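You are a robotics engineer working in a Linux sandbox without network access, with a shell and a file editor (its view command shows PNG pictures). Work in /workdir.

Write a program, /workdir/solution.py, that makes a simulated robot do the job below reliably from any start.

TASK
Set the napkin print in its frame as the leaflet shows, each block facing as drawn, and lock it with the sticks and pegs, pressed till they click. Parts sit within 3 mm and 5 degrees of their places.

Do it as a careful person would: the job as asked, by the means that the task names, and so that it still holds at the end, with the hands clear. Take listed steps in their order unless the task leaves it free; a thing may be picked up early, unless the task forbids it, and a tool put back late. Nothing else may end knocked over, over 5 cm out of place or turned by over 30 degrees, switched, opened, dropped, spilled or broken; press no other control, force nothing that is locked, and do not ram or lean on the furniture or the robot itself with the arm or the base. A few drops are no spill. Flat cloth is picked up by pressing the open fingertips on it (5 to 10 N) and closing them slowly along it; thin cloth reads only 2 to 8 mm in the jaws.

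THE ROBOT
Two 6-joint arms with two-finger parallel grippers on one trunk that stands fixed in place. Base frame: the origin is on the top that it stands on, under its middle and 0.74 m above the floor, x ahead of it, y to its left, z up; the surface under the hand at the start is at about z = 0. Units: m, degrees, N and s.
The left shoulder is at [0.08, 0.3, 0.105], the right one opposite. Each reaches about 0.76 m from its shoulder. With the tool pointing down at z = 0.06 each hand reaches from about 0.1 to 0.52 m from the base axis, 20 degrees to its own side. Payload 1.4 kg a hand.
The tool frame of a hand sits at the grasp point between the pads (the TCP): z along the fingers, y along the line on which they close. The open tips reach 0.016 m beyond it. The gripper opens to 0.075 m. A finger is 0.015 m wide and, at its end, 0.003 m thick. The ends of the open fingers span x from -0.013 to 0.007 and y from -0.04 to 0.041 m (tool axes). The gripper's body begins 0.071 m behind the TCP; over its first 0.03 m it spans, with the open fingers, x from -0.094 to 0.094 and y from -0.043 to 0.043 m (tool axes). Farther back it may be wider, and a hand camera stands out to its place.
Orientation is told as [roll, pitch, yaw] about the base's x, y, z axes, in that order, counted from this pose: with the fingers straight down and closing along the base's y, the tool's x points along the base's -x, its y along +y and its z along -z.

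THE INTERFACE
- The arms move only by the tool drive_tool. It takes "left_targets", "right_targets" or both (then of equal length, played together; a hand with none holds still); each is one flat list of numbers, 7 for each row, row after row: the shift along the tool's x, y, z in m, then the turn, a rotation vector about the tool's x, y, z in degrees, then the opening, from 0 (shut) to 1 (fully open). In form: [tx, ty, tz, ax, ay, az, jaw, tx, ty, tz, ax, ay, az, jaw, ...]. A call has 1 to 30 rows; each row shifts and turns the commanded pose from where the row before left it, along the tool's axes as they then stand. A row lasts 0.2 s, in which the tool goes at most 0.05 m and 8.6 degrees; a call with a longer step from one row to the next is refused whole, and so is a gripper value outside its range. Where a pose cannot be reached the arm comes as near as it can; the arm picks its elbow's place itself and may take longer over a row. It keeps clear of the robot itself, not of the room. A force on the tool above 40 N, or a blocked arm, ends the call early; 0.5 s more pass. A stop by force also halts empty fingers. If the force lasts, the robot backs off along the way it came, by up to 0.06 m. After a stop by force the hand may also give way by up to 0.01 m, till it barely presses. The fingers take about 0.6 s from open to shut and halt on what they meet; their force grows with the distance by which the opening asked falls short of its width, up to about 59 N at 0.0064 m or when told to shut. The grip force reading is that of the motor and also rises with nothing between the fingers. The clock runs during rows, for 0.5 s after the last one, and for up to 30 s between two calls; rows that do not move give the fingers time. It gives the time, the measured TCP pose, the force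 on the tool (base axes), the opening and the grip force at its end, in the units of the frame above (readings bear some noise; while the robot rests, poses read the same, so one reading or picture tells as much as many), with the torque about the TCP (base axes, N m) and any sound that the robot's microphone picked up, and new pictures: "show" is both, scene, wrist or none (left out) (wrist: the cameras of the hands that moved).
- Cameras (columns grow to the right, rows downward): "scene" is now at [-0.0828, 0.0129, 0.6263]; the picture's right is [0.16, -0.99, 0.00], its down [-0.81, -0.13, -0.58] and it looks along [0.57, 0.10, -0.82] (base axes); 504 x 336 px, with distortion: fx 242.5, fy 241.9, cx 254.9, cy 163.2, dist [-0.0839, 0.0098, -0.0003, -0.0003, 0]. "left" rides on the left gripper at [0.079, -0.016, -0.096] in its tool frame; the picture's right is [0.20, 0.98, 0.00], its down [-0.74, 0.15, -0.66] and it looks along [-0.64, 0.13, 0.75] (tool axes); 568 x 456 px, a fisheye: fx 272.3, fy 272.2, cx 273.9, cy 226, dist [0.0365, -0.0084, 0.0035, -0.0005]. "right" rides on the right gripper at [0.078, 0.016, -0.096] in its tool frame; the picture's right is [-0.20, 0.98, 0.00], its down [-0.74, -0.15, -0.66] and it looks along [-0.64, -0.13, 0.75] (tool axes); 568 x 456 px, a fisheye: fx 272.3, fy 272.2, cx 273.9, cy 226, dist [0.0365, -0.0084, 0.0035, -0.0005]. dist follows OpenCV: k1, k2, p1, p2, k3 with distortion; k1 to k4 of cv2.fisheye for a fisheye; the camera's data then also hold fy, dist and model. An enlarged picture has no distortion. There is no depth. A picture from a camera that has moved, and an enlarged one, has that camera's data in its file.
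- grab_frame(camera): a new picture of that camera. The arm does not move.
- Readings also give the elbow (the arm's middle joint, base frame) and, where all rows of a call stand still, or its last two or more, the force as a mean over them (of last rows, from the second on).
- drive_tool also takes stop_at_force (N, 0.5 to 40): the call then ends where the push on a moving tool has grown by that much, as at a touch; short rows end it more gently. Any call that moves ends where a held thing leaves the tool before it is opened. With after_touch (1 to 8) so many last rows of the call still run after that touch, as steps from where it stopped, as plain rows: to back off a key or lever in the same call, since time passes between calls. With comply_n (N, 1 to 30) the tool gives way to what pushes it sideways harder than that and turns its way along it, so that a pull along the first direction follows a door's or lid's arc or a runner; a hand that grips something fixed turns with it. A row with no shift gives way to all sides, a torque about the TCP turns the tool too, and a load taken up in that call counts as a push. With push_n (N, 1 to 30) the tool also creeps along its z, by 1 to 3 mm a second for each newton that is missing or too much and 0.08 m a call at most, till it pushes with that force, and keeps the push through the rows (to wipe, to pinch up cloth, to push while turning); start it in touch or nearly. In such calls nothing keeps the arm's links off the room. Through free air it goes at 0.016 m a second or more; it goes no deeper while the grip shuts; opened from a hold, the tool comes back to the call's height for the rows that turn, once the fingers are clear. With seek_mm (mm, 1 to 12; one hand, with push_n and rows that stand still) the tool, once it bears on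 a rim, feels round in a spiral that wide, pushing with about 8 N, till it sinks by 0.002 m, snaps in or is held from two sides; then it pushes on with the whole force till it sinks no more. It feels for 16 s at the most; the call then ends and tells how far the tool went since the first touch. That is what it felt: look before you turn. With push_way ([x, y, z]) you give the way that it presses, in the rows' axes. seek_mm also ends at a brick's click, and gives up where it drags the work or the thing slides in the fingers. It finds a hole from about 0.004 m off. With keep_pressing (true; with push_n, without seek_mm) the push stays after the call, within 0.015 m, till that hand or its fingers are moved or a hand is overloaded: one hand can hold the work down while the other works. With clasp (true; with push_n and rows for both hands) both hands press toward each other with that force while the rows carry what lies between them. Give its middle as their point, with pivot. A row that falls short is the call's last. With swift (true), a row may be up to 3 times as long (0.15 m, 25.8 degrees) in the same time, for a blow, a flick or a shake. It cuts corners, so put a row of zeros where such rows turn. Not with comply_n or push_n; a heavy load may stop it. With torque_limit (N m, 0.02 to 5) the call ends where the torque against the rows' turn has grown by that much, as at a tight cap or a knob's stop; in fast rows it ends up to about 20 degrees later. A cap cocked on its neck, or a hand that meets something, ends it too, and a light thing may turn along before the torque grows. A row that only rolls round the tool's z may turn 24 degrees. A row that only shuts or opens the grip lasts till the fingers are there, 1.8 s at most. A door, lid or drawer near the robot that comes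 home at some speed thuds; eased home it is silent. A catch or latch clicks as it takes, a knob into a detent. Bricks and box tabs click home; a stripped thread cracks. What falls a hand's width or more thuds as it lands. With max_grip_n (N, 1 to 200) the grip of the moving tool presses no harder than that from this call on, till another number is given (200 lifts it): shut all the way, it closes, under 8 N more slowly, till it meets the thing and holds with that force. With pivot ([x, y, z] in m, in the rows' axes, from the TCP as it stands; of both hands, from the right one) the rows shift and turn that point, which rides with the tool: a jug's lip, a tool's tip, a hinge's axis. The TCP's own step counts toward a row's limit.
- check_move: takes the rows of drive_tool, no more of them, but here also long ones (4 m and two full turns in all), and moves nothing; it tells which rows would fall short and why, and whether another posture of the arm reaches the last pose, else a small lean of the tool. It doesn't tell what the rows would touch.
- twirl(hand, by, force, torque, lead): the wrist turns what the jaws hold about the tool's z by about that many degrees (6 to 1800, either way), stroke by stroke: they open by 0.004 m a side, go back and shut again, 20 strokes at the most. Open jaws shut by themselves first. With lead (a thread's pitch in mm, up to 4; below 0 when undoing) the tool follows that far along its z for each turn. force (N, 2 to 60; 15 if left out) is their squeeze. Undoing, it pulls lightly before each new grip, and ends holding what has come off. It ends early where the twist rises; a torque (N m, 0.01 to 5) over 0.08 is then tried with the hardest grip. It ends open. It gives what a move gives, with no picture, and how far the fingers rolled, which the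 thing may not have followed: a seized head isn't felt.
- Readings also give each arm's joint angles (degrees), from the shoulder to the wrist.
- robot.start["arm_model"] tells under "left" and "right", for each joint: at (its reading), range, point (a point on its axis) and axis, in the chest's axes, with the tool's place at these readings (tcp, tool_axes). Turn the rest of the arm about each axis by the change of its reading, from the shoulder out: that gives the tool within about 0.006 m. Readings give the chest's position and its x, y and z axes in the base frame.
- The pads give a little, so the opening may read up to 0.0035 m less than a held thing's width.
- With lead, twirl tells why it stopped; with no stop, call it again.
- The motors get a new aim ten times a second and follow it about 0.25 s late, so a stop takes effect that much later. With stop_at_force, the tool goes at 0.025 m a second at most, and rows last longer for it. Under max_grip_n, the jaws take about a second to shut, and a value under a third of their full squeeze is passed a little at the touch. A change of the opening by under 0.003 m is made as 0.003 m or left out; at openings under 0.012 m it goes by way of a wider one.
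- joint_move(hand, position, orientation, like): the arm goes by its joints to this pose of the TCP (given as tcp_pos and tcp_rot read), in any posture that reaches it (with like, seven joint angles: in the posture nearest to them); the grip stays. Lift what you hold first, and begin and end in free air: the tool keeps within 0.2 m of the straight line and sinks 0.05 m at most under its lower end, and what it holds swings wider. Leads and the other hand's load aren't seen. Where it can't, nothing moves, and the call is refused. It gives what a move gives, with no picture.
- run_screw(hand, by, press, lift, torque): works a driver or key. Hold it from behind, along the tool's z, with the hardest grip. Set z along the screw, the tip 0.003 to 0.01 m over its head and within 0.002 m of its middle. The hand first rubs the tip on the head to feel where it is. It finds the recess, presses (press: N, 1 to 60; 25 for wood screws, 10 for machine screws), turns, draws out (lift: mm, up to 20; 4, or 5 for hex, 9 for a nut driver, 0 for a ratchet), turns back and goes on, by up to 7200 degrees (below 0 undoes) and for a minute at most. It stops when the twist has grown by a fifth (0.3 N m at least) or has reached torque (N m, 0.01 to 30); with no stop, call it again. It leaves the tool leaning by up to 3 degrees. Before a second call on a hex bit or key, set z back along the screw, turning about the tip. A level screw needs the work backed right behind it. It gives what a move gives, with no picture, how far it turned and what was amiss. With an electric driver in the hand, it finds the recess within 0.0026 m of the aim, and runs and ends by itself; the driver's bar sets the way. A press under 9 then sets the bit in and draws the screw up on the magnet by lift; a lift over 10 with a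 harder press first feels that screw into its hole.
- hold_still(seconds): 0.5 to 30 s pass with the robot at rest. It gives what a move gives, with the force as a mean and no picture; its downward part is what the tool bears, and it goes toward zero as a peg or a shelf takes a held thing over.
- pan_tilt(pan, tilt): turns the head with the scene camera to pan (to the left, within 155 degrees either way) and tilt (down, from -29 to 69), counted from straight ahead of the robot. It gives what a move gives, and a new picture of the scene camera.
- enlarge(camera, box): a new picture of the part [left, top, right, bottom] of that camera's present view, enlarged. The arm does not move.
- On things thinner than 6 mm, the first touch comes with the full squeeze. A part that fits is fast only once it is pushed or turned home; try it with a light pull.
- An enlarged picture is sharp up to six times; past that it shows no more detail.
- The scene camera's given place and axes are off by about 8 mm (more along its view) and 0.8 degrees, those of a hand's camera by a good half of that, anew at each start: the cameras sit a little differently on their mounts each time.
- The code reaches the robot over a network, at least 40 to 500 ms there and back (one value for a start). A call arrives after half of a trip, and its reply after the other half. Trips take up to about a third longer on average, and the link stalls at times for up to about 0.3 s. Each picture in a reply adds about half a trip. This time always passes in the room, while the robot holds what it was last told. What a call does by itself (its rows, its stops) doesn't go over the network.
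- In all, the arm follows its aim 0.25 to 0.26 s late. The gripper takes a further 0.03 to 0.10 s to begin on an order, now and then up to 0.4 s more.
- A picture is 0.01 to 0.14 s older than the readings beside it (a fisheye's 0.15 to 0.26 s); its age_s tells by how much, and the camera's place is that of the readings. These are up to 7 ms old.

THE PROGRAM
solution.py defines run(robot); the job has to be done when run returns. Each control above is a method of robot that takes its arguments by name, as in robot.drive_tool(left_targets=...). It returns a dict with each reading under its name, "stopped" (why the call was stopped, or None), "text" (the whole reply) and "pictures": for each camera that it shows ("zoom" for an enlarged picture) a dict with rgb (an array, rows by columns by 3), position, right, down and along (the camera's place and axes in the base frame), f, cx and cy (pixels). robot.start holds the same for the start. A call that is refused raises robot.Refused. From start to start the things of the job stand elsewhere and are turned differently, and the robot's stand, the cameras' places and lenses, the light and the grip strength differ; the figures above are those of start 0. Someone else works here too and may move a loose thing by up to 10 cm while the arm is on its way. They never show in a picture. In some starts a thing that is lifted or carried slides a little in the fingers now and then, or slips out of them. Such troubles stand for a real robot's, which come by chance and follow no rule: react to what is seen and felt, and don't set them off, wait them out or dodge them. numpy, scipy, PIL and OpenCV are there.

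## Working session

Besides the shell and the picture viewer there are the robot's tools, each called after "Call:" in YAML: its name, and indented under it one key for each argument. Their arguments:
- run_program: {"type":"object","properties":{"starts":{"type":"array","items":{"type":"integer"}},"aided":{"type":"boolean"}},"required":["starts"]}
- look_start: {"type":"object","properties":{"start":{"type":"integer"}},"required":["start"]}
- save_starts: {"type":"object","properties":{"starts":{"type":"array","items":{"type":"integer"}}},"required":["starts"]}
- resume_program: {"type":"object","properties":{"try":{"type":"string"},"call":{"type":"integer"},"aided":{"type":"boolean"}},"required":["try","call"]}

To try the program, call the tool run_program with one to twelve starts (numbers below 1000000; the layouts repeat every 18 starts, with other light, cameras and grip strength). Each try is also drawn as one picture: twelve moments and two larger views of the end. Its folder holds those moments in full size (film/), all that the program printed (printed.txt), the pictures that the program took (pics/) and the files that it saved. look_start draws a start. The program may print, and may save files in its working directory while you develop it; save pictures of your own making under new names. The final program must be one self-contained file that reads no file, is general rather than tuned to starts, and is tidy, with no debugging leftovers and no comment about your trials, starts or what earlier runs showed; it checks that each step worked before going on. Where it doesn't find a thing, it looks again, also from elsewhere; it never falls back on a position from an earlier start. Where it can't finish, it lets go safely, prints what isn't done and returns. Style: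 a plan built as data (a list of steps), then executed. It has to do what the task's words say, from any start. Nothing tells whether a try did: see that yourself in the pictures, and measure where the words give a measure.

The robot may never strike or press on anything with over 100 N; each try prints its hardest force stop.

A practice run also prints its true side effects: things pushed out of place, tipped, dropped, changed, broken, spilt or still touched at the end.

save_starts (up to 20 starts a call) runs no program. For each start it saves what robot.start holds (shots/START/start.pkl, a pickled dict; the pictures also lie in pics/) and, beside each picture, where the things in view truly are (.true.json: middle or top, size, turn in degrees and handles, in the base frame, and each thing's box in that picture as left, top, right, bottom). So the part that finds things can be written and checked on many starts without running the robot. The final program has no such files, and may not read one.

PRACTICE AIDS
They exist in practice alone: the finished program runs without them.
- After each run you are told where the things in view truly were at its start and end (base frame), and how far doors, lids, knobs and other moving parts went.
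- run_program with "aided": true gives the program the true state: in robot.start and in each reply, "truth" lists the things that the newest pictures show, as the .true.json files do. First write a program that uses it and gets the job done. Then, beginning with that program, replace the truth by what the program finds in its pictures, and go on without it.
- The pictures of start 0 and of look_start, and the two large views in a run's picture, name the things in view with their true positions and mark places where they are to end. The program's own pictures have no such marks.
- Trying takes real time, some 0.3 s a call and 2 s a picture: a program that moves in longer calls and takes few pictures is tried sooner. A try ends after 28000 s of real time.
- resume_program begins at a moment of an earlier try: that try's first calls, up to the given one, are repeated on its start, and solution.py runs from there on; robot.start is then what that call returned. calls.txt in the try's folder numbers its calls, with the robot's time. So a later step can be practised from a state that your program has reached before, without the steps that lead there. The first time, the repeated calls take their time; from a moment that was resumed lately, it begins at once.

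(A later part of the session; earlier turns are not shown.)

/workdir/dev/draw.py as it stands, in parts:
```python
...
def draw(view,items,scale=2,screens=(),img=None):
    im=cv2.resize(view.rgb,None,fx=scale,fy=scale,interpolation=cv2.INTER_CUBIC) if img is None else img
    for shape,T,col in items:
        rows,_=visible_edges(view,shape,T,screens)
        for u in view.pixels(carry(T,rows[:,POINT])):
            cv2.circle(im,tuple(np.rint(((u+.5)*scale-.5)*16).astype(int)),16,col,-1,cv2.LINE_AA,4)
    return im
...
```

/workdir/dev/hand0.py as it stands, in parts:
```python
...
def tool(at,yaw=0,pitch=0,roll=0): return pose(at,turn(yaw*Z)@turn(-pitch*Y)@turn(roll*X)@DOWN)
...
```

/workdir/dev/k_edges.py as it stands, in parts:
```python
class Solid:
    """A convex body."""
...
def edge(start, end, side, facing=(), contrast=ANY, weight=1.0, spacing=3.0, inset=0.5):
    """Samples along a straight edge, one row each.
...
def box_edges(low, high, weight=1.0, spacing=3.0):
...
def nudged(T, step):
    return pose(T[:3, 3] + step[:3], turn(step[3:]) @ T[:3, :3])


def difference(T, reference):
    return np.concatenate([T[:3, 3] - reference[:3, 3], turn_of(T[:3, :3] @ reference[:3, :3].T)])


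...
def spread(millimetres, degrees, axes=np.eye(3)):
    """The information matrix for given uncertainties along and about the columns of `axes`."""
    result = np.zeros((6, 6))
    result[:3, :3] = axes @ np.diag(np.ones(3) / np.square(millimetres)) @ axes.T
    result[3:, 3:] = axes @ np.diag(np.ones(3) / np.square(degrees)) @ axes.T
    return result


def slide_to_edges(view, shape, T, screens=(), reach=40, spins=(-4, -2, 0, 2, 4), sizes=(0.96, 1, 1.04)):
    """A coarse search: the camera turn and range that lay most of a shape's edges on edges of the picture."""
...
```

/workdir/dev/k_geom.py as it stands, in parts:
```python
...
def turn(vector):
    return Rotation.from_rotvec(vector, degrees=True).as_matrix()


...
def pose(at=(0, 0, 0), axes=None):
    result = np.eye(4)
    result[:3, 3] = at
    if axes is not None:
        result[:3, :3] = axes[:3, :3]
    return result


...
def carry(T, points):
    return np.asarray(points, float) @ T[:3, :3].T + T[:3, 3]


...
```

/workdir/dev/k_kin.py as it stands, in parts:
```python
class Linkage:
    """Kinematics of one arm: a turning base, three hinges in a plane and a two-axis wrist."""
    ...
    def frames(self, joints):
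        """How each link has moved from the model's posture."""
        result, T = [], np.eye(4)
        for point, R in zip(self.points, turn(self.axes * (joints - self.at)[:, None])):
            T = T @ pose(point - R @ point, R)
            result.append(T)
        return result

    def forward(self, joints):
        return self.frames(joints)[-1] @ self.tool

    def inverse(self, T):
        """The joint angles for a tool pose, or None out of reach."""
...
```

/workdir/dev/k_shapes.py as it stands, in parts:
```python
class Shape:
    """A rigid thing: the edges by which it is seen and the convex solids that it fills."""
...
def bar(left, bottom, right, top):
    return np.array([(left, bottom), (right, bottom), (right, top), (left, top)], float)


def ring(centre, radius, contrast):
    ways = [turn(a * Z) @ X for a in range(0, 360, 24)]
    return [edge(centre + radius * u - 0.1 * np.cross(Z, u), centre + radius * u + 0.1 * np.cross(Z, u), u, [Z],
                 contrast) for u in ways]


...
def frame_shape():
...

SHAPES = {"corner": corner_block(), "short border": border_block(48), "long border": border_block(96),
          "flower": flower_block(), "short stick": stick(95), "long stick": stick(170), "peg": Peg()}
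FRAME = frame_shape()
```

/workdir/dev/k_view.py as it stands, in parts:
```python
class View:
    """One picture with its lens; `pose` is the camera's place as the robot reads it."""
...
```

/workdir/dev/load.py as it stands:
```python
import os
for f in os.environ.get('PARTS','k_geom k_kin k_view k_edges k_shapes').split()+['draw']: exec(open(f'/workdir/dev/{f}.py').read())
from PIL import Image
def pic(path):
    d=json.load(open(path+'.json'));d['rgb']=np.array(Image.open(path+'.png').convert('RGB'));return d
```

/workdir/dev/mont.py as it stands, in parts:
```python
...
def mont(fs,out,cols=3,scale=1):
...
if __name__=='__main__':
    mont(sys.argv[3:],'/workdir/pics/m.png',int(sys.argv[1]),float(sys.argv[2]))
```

```bash
cd /workdir; python3 - <<'E'
s=open('dev/k_shapes.py').read()
s=s.replace('''SHAPES = {''','''# The board's axes: as the frame's, from the middle of its underside. It carries a rack for the pegs.
BOARD_HALF, BOARD_TOP = np.array([135.0, 400.0]), 9.0
RACK_LOW, RACK_HIGH = np.array([45.0, -370, BOARD_TOP]), np.array([85.0, -270, 21])
RACK_HOLES = np.array([(65.0, -295, 21), (65.0, -345, 21)])
FRAME_ON_BOARD = pose((-35, 0, BOARD_TOP))


def board_shape():
    felt = bar(*(4 - BOARD_HALF), *(BOARD_HALF - 4))
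    rows = [edge((*a, BOARD_TOP), (*b, BOARD_TOP), (b[1] - a[1], a[0] - b[0], 0), [Z], (1, 0.6, 0.1), 1, 6)
            for a, b in zip(felt, np.roll(felt, -1, 0))]
    rows += [box_edges(RACK_LOW, RACK_HIGH, 0.6, 4)] + ring(RACK_HOLES[0], 4.7, BRIGHTER) + ring(RACK_HOLES[1], 4.7, BRIGHTER)
    return Shape(rows, [box((*-BOARD_HALF, 0), (*BOARD_HALF, BOARD_TOP)), box(RACK_LOW, RACK_HIGH)])


class Group:
    """Several shapes at fixed poses, seen as one."""

    def __init__(self, members):
        self.members = members
        self.solids = [Solid(carry(T, solid.corners)) for shape, T in members for solid in shape.solids]

    def edges(self, eye):
        rows = [shape.edges(carry(inv(T), eye)).copy() for shape, T in self.members]
        for own, (_, T) in zip(rows, self.members):
            own[:, POINT] = carry(T, own[:, POINT])
            for columns in (ALONG, SIDE, FACE_A, FACE_B):
                own[:, columns] = own[:, columns] @ T[:3, :3].T
        return np.vstack(rows)


SHAPES = {''').replace("FRAME = frame_shape()","FRAME, BOARD = frame_shape(), board_shape()")
open('dev/k_shapes.py','w').write(s)
E
cat >> dev/load.py <<'E'
KIND={'corner block':'corner','long border block':'long border','short border block':'short border','flower block':'flower','long locking stick':'long stick','short locking stick':'short stick','taper peg':'peg'}
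def truth(i):
    T={}
    for c in ('scene','left','right'):
        for t in json.load(open(f'/workdir/shots/{i%18}/pics/000_{c}.true.json'))['things']: T[(t['name'],tuple(t['centre']))]=t
    return list(T.values())
def board_of(i): return pose([*np.array([t for t in truth(i) if 'board' in t['name']][0]['centre'][:2])*1000,0])
E
cat > /tmp/a.py <<'E'
exec(open('/workdir/dev/load.py').read())
def fingers(w):
    out=[]
    for s in(1,-1):
        out.append(Solid([(x,s*(w/2+t*k),z) for z,x0,t in((16,-5.5,3),(-14,-29,6.8),(-71,-94,25),(-100,-94,25)) for x in(x0,6.5) for k in(0,1)]))
    return out+[box((-94,-43,-200),(5,43,-71))]
res={}
for st in (13,27,50):
    L=pickle.load(open(f'runs/007_start{st}/log.pkl','rb'));B=board_of(st)
    mem=[(BOARD,pose()),(FRAME,FRAME_ON_BOARD)]
    G0=Group(mem)
    mem=mem+[(SHAPES[KIND[t['name']]],inv(B)@pose([*np.array(t['centre'][:2])*1000,20.6],turn(t['yaw']*Z))) for t in truth(st) if 'block' in t['name'] and t['tilt']==0]
    G=Group(mem)
    for e in L[1:]:
        if e['tag']!='cal': continue
        h=e['h'];v=View(e['full']);r=e['r'];at=pose(np.array(r[h+'_tcp_pos'])*1000,Rotation.from_euler('xyz',r[h+'_tcp_rot'],degrees=True).as_matrix()@DOWN)
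        sc=[(f,inv(v.pose)@at,3) for f in fingers(75)]
        mid=carry(v.pose,Z*150)*[1,1,0];O=pose(mid)
        Gl=Group([(s,inv(O)@B@T) for s,T in mem])
        T=slide_to_edges(v,Gl,inv(v.pose)@O,sc,reach=30);s=fit(v,Gl,T,spread(30,10),sc,reaches=(8,5,3,3))
        C=O@inv(s.pose);e['C']=C;e['match']=s.match;e['at']=at;e['info']=s.information
        e['Cr']=v.pose
        res.setdefault((st,h),[]).append({k:e[k] for k in('C','Cr','match','at','info','r','aim')})
    res[st]=L[0]['start']['arm_model']
    for h in('left','right'): print(st,h,np.array([e['match'] for e in res[st,h]]))
pickle.dump(res,open('/tmp/cal.pkl','wb'))
for h in('left','right'):
  for e in res[13,h]: print(np.array(e['r'][h+'_joint angles']),difference(e['C'],e['Cr']))
E
python3 /tmp/a.py
cat > /tmp/b.py <<'E'
exec(open('/workdir/dev/load.py').read())
from scipy.optimize import least_squares
res=pickle.load(open('/tmp/cal.pkl','rb'))
def torque(k,q):
    F=k.frames(q);cs=[(1,(k.points[1]+k.points[2])/2,1.3),(2,(k.points[2]+k.points[3])/2,1.),(3,k.points[4],.45),(5,(k.points[5]+k.tool[:3,3])/2,.7)]
    t=np.zeros(6)
    for j in range(6):
        P=F[j];a=P[:3,:3]@k.axes[j];o=carry(P,k.points[j])
        t[j]=sum(a@np.cross(carry(F[i],c)-o,-Z*m*9.81)/1000 for i,c,m in cs if i>=j)
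    return t
for st in(13,27,50):
  for h in('left','right'):
    k=Linkage(res[st][h],np.array([0,0,.105]));E=[e for e in res[st,h] if e['match']>.6]
    Q=[k.inverse(e['at']) for e in E];TQ=[torque(k,q) for q in Q];M0=[inv(k.forward(q))@e['Cr'] for q,e in zip(Q,E)]
    for mode in(0,1,2):
        def r(x,full=False):
            o=[]
            for q,t,m,e in zip(Q,TQ,M0,E):
                dq=x[:6]+(x[12:18]*t if mode==1 else 0)
                C=(nudged(pose(),x[12:18]) if mode==2 else pose())@k.forward(q+dq)@nudged(m,x[6:12]);P=pose(Z*150)
                o.append(difference(C@P,e['C']@P))
            o=np.array(o)
            return o if full else np.concatenate([(o/[1,1,1,.3,.3,.3]).ravel(),x[:6]/3,x[6:9]/4,x[9:12]/.5,x[12:]/(1 if mode==1 else np.array([5,5,5,1,1,1]))])
        x=least_squares(r,np.zeros(18),loss='soft_l1').x
        print(st,h,mode,'rms',r(x,True).std(0),'off',x[:6],'mount',x[6:12],x[12:] if mode else '')
E
python3 /tmp/b.py
```

```text
13 left [0.9  0.87 0.85 0.87 0.9  0.87 0.79 0.83 0.84 0.82 0.89 0.92 0.87 0.87]
13 right [0.85 0.81 0.81 0.81 0.83 0.59 0.71 0.75 0.74 0.74 0.83 0.82 0.83 0.8 ]
27 left [0.87 0.47 0.8  0.65 0.84 0.76 0.7  0.81 0.79 0.77 0.87 0.9  0.8  0.82]
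27 right [0.76 0.86 0.84 0.83 0.86 0.81 0.68 0.82 0.78 0.8  0.85 0.82 0.85 0.83]
50 left [0.89 0.88 0.86 0.89 0.83 0.88 0.84 0.81 0.84 0.78 0.89 0.88 0.85 0.89]
50 right [0.86 0.83 0.77 0.57 0.84 0.75 0.69 0.82 0.75 0.76 0.88 0.89 0.83 0.84]
[  0.    9.9   0.  101.9  68.5  89.9  -0.1] [ 1.1  -5.52  0.96  0.05 -0.7   3.32]
[32.1 14.4  0.  98.4 67.2 89.4 31.8] [ 1.81 -4.26 -0.36  0.36 -0.82  3.54]
[ 46.6  25.    0.   86.4  68.6  89.9 -12.9] [-4.42 -1.47 -0.09  0.03 -0.5   3.54]
[ 59.5  16.5   0.   98.5  65.5  90.1 -70.2] [-6.29  6.27  0.92  0.78 -0.1   3.66]
[32.3 19.8  0.  93.7 66.4 90.  71.6] [ 4.85 -1.63 -1.01  0.72 -0.9   3.31]
[43.8 18.4  0.  94.7 43.3 95.7 13. ] [-1.56 -2.71  0.   -0.69  0.35  3.14]
[ 49.9   1.6   0.  120.1  13.8  96.8   7.3] [-3.51 -1.55  0.23 -1.05  1.13  2.52]
[39.7 29.4  0.  84.  81.  87.7  8.7] [-2.02 -5.17 -2.    0.85 -1.54  3.08]
[23.3 21.6  0.  96.3 67.2 55.5 -8.1] [-1.43 -3.7   3.4   1.27  0.84  2.84]
[ 40.6  -9.5   0.  125.9  63.8  89.9 -39.1] [-7.64  0.22  0.45  0.03 -0.4   3.59]
[-20.  -12.1   0.  127.9  63.9  90.1  59.5] [ 6.13  2.01  1.71  0.35 -0.53  3.31]
[ -2.3  13.7   0.  100.4  60.6  98.2  57.6] [ 6.37  1.04  2.09  0.05 -1.12  3.62]
[ 17.   18.9   0.   91.9  59.7  88.2 -12.7] [-3.38 -3.82  1.42 -0.37 -0.41  3.6 ]
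[32.2 15.5  0.  97.7 66.9 89.8 31.9] [ 2.28 -3.95 -0.71  0.37 -0.84  3.62]
[  0.1  10.2   0.  101.8  68.3  90.    0.2] [-1.93  5.73  6.47 -2.84  0.82 -0.35]
[32.2 14.5  0.  98.4 67.1 89.7 32.1] [-1.19  3.99  3.86 -2.86 -0.31 -0.58]
[ 46.6  25.    0.   86.5  68.4  90.1 -13. ] [-3.17  0.95  7.85 -2.94 -1.47 -0.43]
[ 59.4  16.3   0.   98.8  65.2  90.  -70.1] [-1.02 -3.48 11.54 -2.02 -2.65 -0.47]
[32.6 19.7  0.  93.8 66.1 90.1 72.1] [-0.41  5.44  1.84 -2.3   0.   -0.19]
[44.1 18.5  0.  94.6 43.3 95.9 12.9] [-5.97  0.97  6.13 -2.16  0.01 -1.27]
[ 50.2   1.8   0.  120.   14.2  97.1   7.4] [-5.61 -1.4   2.04 -2.15 -0.02 -1.93]
[39.7 29.7  0.  83.9 81.  87.7  8.9] [-2.39  4.54  5.58 -2.99 -1.24  0.56]
[23.4 21.8  0.  96.1 67.4 55.5 -8.4] [-0.81  0.7   8.25 -3.68  0.01  0.56]
[ 40.5  -9.4   0.  125.9  63.9  89.9 -39.3] [-2.46 -0.33 11.26 -3.   -1.44 -0.46]
[-19.7 -12.2   0.  127.8  64.1  90.1  59.7] [ 4.32  5.3   2.73 -1.52  2.09 -0.42]
[ -2.1  13.5   0.  100.6  60.4  98.1  57.6] [ 2.57  6.39  1.51 -2.11  1.31 -0.9 ]
[ 17.1  18.8   0.   91.9  59.6  88.  -12.5] [-5.53  4.16  6.39 -3.12 -0.25 -1.04]
[32.4 15.1  0.  98.1 66.6 89.7 32. ] [-0.92  4.67  3.29 -2.85 -0.34 -0.62]
13 left 0 rms [0.77 0.82 1.17 0.33 0.24 0.18] off [-0.41 -0.17  0.77 -0.6   0.66  3.01] mount [-0.25 -0.77 -2.85  0.29 -0.32 -0.03] 
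13 left 1 rms [0.75 0.67 0.95 0.31 0.16 0.17] off [-0.38 -0.89 -0.06  0.02  0.71  3.04] mount [-0.15 -0.71  0.43  0.33 -0.28 -0.03] [0.   0.09 0.07 0.73 0.45 0.12]
13 left 2 rms [0.42 0.66 0.41 0.15 0.22 0.18] off [-0.49  0.37  1.05 -0.82 -0.03  3.12] mount [-0.57 -0.21 -1.73  0.18 -0.4  -0.05] [ 1.58  2.06 -0.69  0.3  -0.88 -0.18]
13 right 0 rms [0.63 1.31 0.56 0.16 0.2  0.17] off [ 0.56  0.58 -0.65  0.64  2.39  1.  ] mount [ 2.78  2.62 -6.64  0.57  0.59 -0.03] 
13 right 1 rms [0.59 1.26 0.26 0.11 0.16 0.16] off [ 0.59  0.76 -1.34  0.99  2.43  1.04] mount [ 2.87  2.47 -4.92  0.53  0.6  -0.03] [ 0.   -0.04  0.08  0.52  0.03  0.1 ]
13 right 2 rms [0.49 0.53 0.45 0.15 0.2  0.18] off [0.12 0.17 0.49 0.18 2.23 0.94] mount [ 2.4   2.6  -6.7   0.56  0.49 -0.03] [ 1.31  1.43  0.72 -0.09 -0.26  0.36]
27 left 0 rms [2.17 3.26 3.65 0.57 0.32 0.07] off [ 2.04 -2.64  3.27 -3.96  1.97 -1.82] mount [-1.18  0.51  4.06 -0.11 -0.22  0.04] 
27 left 1 rms [2.38 3.12 2.22 0.52 0.4  0.08] off [ 1.99 -4.31  2.72 -3.49  1.99 -1.87] mount [-1.11  0.41  5.28 -0.08 -0.32  0.04] [ 0.    0.29  0.02  0.62 -0.08  0.18]
27 left 2 rms [0.48 2.79 0.51 0.14 0.24 0.13] off [ 1.26  0.24  1.07 -4.4   0.91 -3.41] mount [ 0.25  1.52  2.71 -0.24 -0.09  0.01] [-7.78 -2.65 -0.47  0.63 -0.81  0.89]
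27 right 0 rms [1.16 4.68 2.75 0.45 0.32 0.16] off [-0.66  2.95 -2.64  2.42  1.58 -2.16] mount [ 0.61  0.56 -4.53 -0.57  0.38 -0.07] 
27 right 1 rms [0.91 4.63 2.13 0.48 0.29 0.16] off [-0.6   3.14 -5.19  3.26  1.62 -2.1 ] mount [ 0.14  0.29  0.38 -0.62  0.4  -0.06] [-0.   -0.08  0.44  0.78 -0.64 -0.1 ]
27 right 2 rms [0.54 0.78 0.55 0.32 0.22 0.21] off [-1.65  0.37  2.04  0.88  0.75 -1.76] mount [-1.7  -0.17 -4.44 -0.44  0.23 -0.04] [ 7.29  2.96 -0.79 -0.53 -0.8   1.41]
50 left 0 rms [0.47 1.67 1.12 0.45 0.23 0.16] off [-0.28  0.55 -0.02  0.12  0.42 -0.77] mount [-0.65 -2.74 -7.37  0.25  0.3   0.1 ] 
50 left 1 rms [0.42 1.61 0.89 0.43 0.23 0.16] off [-0.24  0.33 -1.31  0.8   0.51 -0.73] mount [-0.63 -2.63 -3.92  0.31  0.27  0.09] [-0.    0.01  0.16  0.69 -0.13 -0.02]
50 left 2 rms [0.3  0.66 0.3  0.16 0.18 0.18] off [-0.75  0.76  1.1  -0.16 -0.23 -0.68] mount [-1.2  -2.18 -6.7   0.24  0.15  0.09] [ 3.05 -0.21 -0.99  0.16 -1.2  -0.53]
50 right 0 rms [1.18 0.95 1.34 0.19 0.22 0.19] off [-1.24  0.24  0.58 -0.19 -1.33  1.23] mount [ 3.98  5.02 -7.92  0.41 -0.26 -0.06] 
50 right 1 rms [1.19 0.79 1.19 0.17 0.15 0.18] off [-1.21 -0.68 -0.63  0.27 -1.31  1.28] mount [ 3.65  4.8  -5.4   0.38 -0.2  -0.06] [0.   0.11 0.21 0.32 0.24 0.02]
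50 right 2 rms [0.39 0.73 0.41 0.13 0.1  0.18] off [-1.03  0.1   1.13 -0.56 -2.17  1.64] mount [ 3.24  4.29 -5.98  0.62 -0.29 -0.04] [ 2.17 -4.26 -0.53 -0.6  -0.42  0.17]
```

```bash
cd /workdir; cat > /tmp/a.py <<'E'
exec(open('/workdir/dev/load.py').read())
def fing(w):
    def mk(x1=6.5,x0=-5.5,t0=2.8,t1=6.8,t2=24.,xs=-29.,gap=0.,zk=-14.,x2=6.5,inn=0.):
        rows=[];sol=[]
        for s in(1,-1):
            y=lambda t:s*(w/2+gap+t);n=s*Y
            e=lambda a,b,side,f,wt=1:rows.append(edge(a,b,side,f,BRIGHTER,wt,np.linalg.norm(np.subtract(a,b))/8))
            # the straight side: inner edge (silhouette when the pad is hidden), outer edge
            e((x1,y(0),14),(x1,y(inn),zk),-n,[n]);e((x1,y(inn),zk),(x2,y(inn*2),-40),-n,[n])
            e((x1,y(t0+.2),14),(x1,y(t1),-14),n,[-n]);e((x1,y(t1+(t2-t1)*2/57),-16),(x2,y(t1+(t2-t1)*36/57),-50),n,[-n])
            # slanted side
            e((x0-2,y(0),13.5),(xs,y(inn),-14),-n,[-n]);e((xs,y(inn),-14),(xs-20,y(inn*2),-34),-n,[-n])
            rows.append(edge((x1-.6,y(.7),16),(x1-.6,y(t0-.7),16),Z,(),BRIGHTER,3,.7))
            e((x1-1,y(0),16),(x0+1,y(0),16),-n,[-n],.5)
        return Sh(np.vstack(rows))
    return mk
ims=[];all_=[]
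for st in (13,27,50):
    L=pickle.load(open(f'runs/007_start{st}/log.pkl','rb'))
    for e in L[1:]:
        if e['tag']!='jaw': continue
        h=e['h'];v=View(e['zoom']);vf=View(e['full']);r=e['r'];at=pose(np.array(r[h+'_tcp_pos'])*1000,Rotation.from_euler('xyz',r[h+'_tcp_rot'],degrees=True).as_matrix()@DOWN)
        w=r[h+'_width']*1000;T0=inv(vf.pose)@at;sh=fing(w)()
        T=slide_to_edges(vf,sh,T0,reach=18,spins=(0,));T=pose(T[:3,3],T0)
        s=fit(v,sh,T,spread(4,.5),reaches=(12,8,5,3),anchor=T0)
        print(st,h,w,round(s.match,2),difference(inv(s.pose),inv(T0)))
        if st!=27: ims.append(draw(v,[(sh,s.pose,(0,255,0))],1))
mont(ims,'pics/m.png',6,.6)
mont([ims[0],ims[1],ims[5]],'pics/m2.png',3,1.2)
E
python3 /tmp/a.py
```

```text
13 left 75.0 0.56 [-1.8  -0.74 -0.57  0.19  0.06 -0.2 ]
13 left 40.0 0.45 [-2.43 -0.43  0.34  0.13  0.1  -0.22]
13 left 12.0 0.43 [-2.29 -0.71  0.4  -0.13  0.08  0.05]
13 right 75.0 0.56 [ 2.94  1.66 -4.53 -0.22  0.16  0.27]
13 right 40.0 0.48 [ 2.71  1.17 -4.13 -0.35  0.15  0.18]
13 right 12.0 0.44 [ 1.37  1.5  -1.4   0.05  0.08  0.15]
27 left 75.0 0.64 [-1.11  2.72  4.51 -0.07  0.25  0.15]
27 left 39.9 0.49 [-1.21  2.54  5.14 -0.24  0.11  0.19]
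27 left 12.1 0.42 [-0.5   2.68  4.38 -0.15  0.06  0.24]
27 right 75.0 0.55 [-1.98  0.01 -0.09 -0.11  0.05  0.2 ]
27 right 39.9 0.47 [-2.45 -0.21  0.33  0.02  0.07  0.02]
27 right 12.1 0.43 [-2.63 -0.53  0.67 -0.01  0.07 -0.1 ]
50 left 75.1 0.53 [-1.79 -2.92 -4.66  0.29  0.21 -0.21]
50 left 40.0 0.42 [-3.12 -2.34 -1.08 -0.15 -0.01 -0.01]
50 left 11.9 0.46 [-3.53 -2.76 -1.03 -0.16  0.08 -0.04]
50 right 75.1 0.5 [ 2.47  2.28 -2.75 -0.29 -0.12  0.28]
50 right 40.0 0.54 [ 1.77  2.22 -3.93  0.22  0.27 -0.31]
50 right 11.9 0.47 [ 0.43  1.71 -0.83  0.07  0.09 -0.26]
```

View /workdir/pics/m2.png

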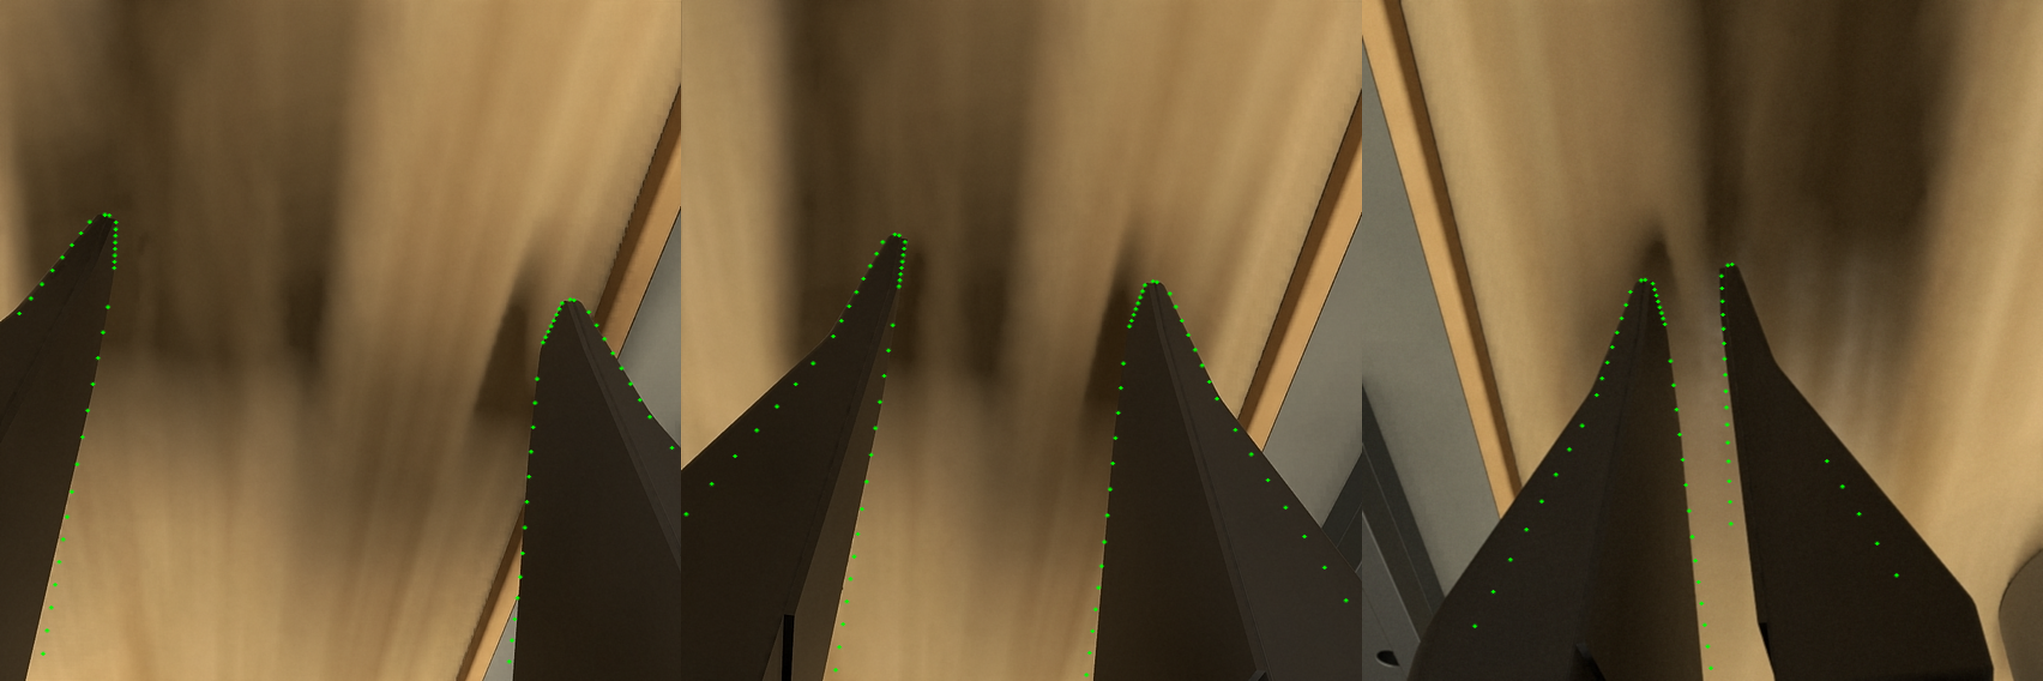

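```bash
cd /workdir; ls; ls dev; wc -l dev/*; cat dev/k_geom.py dev/k_kin.py dev/k_view.py
```

```text
dev
pics
runs
shots
solution.py
start0
base0.py
cam0.py
draw.py
e1.py
e2.py
e3.py
e4.py
hand0.py
k_edges.py
k_geom.py
k_kin.py
k_shapes.py
k_view.py
load.py
mont.py
   25 dev/base0.py
   30 dev/cam0.py
   46 dev/draw.py
   20 dev/e1.py
   31 dev/e2.py
   28 dev/e3.py
   20 dev/e4.py
   40 dev/hand0.py
  192 dev/k_edges.py
   74 dev/k_geom.py
   64 dev/k_kin.py
  159 dev/k_shapes.py
   51 dev/k_view.py
   12 dev/load.py
   14 dev/mont.py
  806 total
import itertools
import math
from dataclasses import dataclass, field

import cv2
import numpy as np
from scipy.spatial import ConvexHull
from scipy.spatial.transform import Rotation

# Lengths are in millimetres and angles in degrees; poses are 4 x 4 matrices.
X, Y, Z = np.eye(3)
DOWN = np.diag([-1.0, 1.0, -1.0])


def unit(v):
    v = np.asarray(v, float)
    return v / (np.linalg.norm(v, axis=-1, keepdims=True) + 1e-12)


def turn(vector):
    return Rotation.from_rotvec(vector, degrees=True).as_matrix()


def turn_of(matrix):
    return Rotation.from_matrix(matrix[..., :3, :3]).as_rotvec(degrees=True)


def pose(at=(0, 0, 0), axes=None):
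    result = np.eye(4)
    result[:3, 3] = at
    if axes is not None:
        result[:3, :3] = axes[:3, :3]
    return result


def inv(T):
    return pose(-T[:3, :3].T @ T[:3, 3], T[:3, :3].T)


def carry(T, points):
    return np.asarray(points, float) @ T[:3, :3].T + T[:3, 3]


def shifted(T, by):
    return pose(T[:3, 3] + by, T)


def turned(T, vector, about=None):
    about = T[:3, 3] if about is None else about
    R = turn(vector)
    return pose(about + R @ (T[:3, 3] - about), R @ T[:3, :3])


def angle(a, b):
    return math.degrees(math.acos(np.clip(unit(a) @ unit(b), -1, 1)))


def swing(a, b):
    """The least turn that takes direction a to direction b."""
    return unit(np.cross(a, b)) * angle(a, b)


def apart(A, B):
    return np.linalg.norm(A[:3, 3] - B[:3, 3]), np.linalg.norm(turn_of(A[:3, :3] @ B[:3, :3].T))


def wrap(degrees):
    return (degrees + 180) % 360 - 180


def heading(v):
    return math.degrees(math.atan2(v[1], v[0]))


class Linkage:
    """Kinematics of one arm: a turning base, three hinges in a plane and a two-axis wrist."""

    def __init__(self, model, chest):
        used = [i for i, (low, high) in enumerate(model["range"]) if high > low]
        self.used = used
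        self.at = np.array(model["at"])[used]
        self.low, self.high = np.array(model["range"], float)[used].T
        self.points = (np.array(model["point"])[used] + chest) * 1000
        self.axes = unit(np.array(model["axis"])[used])
        axes = Rotation.from_matrix(np.array(model["tool_axes"]).T).as_matrix()
        self.tool = pose((np.array(model["tcp"]) + chest) * 1000, axes)
        self.base = self.points[0] * [1, 1, 0]
        lines = np.column_stack([self.axes[4], -self.axes[5]])
        along = np.linalg.lstsq(lines, self.points[5] - self.points[4], rcond=None)[0]
        wrist = self.points[4] + along[0] * self.axes[4]
        self.wrist = carry(inv(self.tool), wrist)
        self.plane = heading(np.cross(self.axes[1], Z))
        flat = turn(-self.plane * Z)
        joints = (np.vstack([self.points[1:4], wrist]) - self.base) @ flat.T
        joints = joints[:, 0] + 1j * joints[:, 2]
        self.shoulder, self.links = joints[0], np.diff(joints)
        self.wrist_at = np.array(self._wrist_angles(flat @ axes))
        self.signs = np.sign([self.axes[0] @ Z, self.axes[4] @ X, self.axes[5] @ Z])

    @staticmethod
    def _wrist_angles(R):
        R = R @ DOWN
        return (math.degrees(math.atan2(R[0, 2], R[2, 2])), -math.degrees(math.asin(np.clip(R[1, 2], -1, 1))),
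                math.degrees(math.atan2(R[1, 0], R[1, 1])))

    def frames(self, joints):
        """How each link has moved from the model's posture."""
        result, T = [], np.eye(4)
        for point, R in zip(self.points, turn(self.axes * (joints - self.at)[:, None])):
            T = T @ pose(point - R @ point, R)
            result.append(T)
        return result

    def forward(self, joints):
        return self.frames(joints)[-1] @ self.tool

    def inverse(self, T):
        """The joint angles for a tool pose, or None out of reach."""
        wrist = carry(T, self.wrist) - self.base
        plane = heading(wrist)
        pitch, lean, roll = np.array(self._wrist_angles(turn(-plane * Z) @ T[:3, :3])) - self.wrist_at
        end = complex(math.hypot(*wrist[:2]), wrist[2]) - self.links[2] * np.exp(-1j * math.radians(pitch))
        span = end - self.shoulder
        upper, fore = np.abs(self.links[:2])
        cosine = (abs(span) ** 2 + upper ** 2 - fore ** 2) / (2 * upper * abs(span))
        if abs(cosine) >= 1:
            return None
        first = upper * np.exp(1j * (np.angle(span) + math.acos(cosine)))
        a, b = -np.degrees(np.angle([first / self.links[0], (span - first) / self.links[1]]))
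        change = [self.signs[0] * (plane - self.plane), a, b - a, pitch - b, self.signs[1] * lean, self.signs[2] * roll]
        return wrap(self.at + change)

    def margin(self, joints):
        if joints is None:
            return -90.0
        return float(np.min(np.minimum(joints - self.low, self.high - joints)))


class View:
    """One picture with its lens; `pose` is the camera's place as the robot reads it."""

    def __init__(self, picture):
        axes = np.array([picture["right"], picture["down"], picture["along"]], float).T
        self.pose = pose(np.array(picture["position"]) * 1000, Rotation.from_matrix(axes).as_matrix())
        self.focal = np.array([picture["f"], picture.get("fy", picture["f"])], float)
        self.centre = np.array([picture["cx"], picture["cy"]], float) - 0.5
        self.lens, self.dist = picture.get("model"), np.array(picture.get("dist", np.zeros(5)), float)
        self.rgb = np.asarray(picture["rgb"])
        self.size = np.array(self.rgb.shape[1::-1])
        self.log = np.log(cv2.GaussianBlur(self.rgb.astype(np.float32), (0, 0), 0.7) + 10)
        self.valid = np.ones(self.rgb.shape[:2], np.uint8)
        if self.lens == "fisheye":
            rows, columns = np.indices(self.valid.shape)
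            self.valid[np.hypot(columns - self.centre[0], rows - self.centre[1]) > 1.03 * self.focal[0]] = 0

    def pixels(self, points):
        """Where points given in the camera's axes show."""
        k, flat, depth = self.dist, points[..., :2], points[..., 2:]
        if self.lens == "fisheye":
            radius = np.linalg.norm(flat, axis=-1, keepdims=True) + 1e-9
            t = np.arctan2(radius, depth)
            q = flat / radius * t * (1 + t ** 2 * (k[0] + t ** 2 * (k[1] + t ** 2 * (k[2] + t ** 2 * k[3]))))
        else:
            q = flat / np.maximum(depth, 1.0)
            r2 = np.minimum((q * q).sum(-1, keepdims=True), 3.0)
            q = q * (1 + k[0] * r2 + k[1] * r2 ** 2)
        return q * self.focal + self.centre

    def rays(self, pixels):
        k, q = self.dist, (np.asarray(pixels, float) - self.centre) / self.focal
        seen = radius = np.linalg.norm(q, axis=-1, keepdims=True) + 1e-9
        terms = k[:4] if self.lens == "fisheye" else [k[0], k[1], 0, 0]
        for _ in range(8):
            radius = seen / (1 + sum(term * radius ** (2 * i + 2) for i, term in enumerate(terms)))
        t = radius if self.lens == "fisheye" else np.arctan(radius)
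        return np.concatenate([q / seen * np.sin(t), np.cos(t)], -1)

    def inside(self, pixels, border=3):
        within = np.all((pixels >= border) & (pixels <= self.size - 1 - border), -1)
        index = np.clip(np.rint(pixels), 0, self.size - 1).astype(int)
        return within & (self.valid[index[..., 1], index[..., 0]] > 0)

    def sample(self, pixels, image=None):
        grid = pixels.reshape(len(pixels), -1, 2).astype(np.float32)
        image = self.log if image is None else image
        values = cv2.remap(image, grid[..., 0], grid[..., 1], cv2.INTER_LINEAR, borderMode=cv2.BORDER_REPLICATE)
        return values.reshape(pixels.shape[:-1] + image.shape[2:])
```

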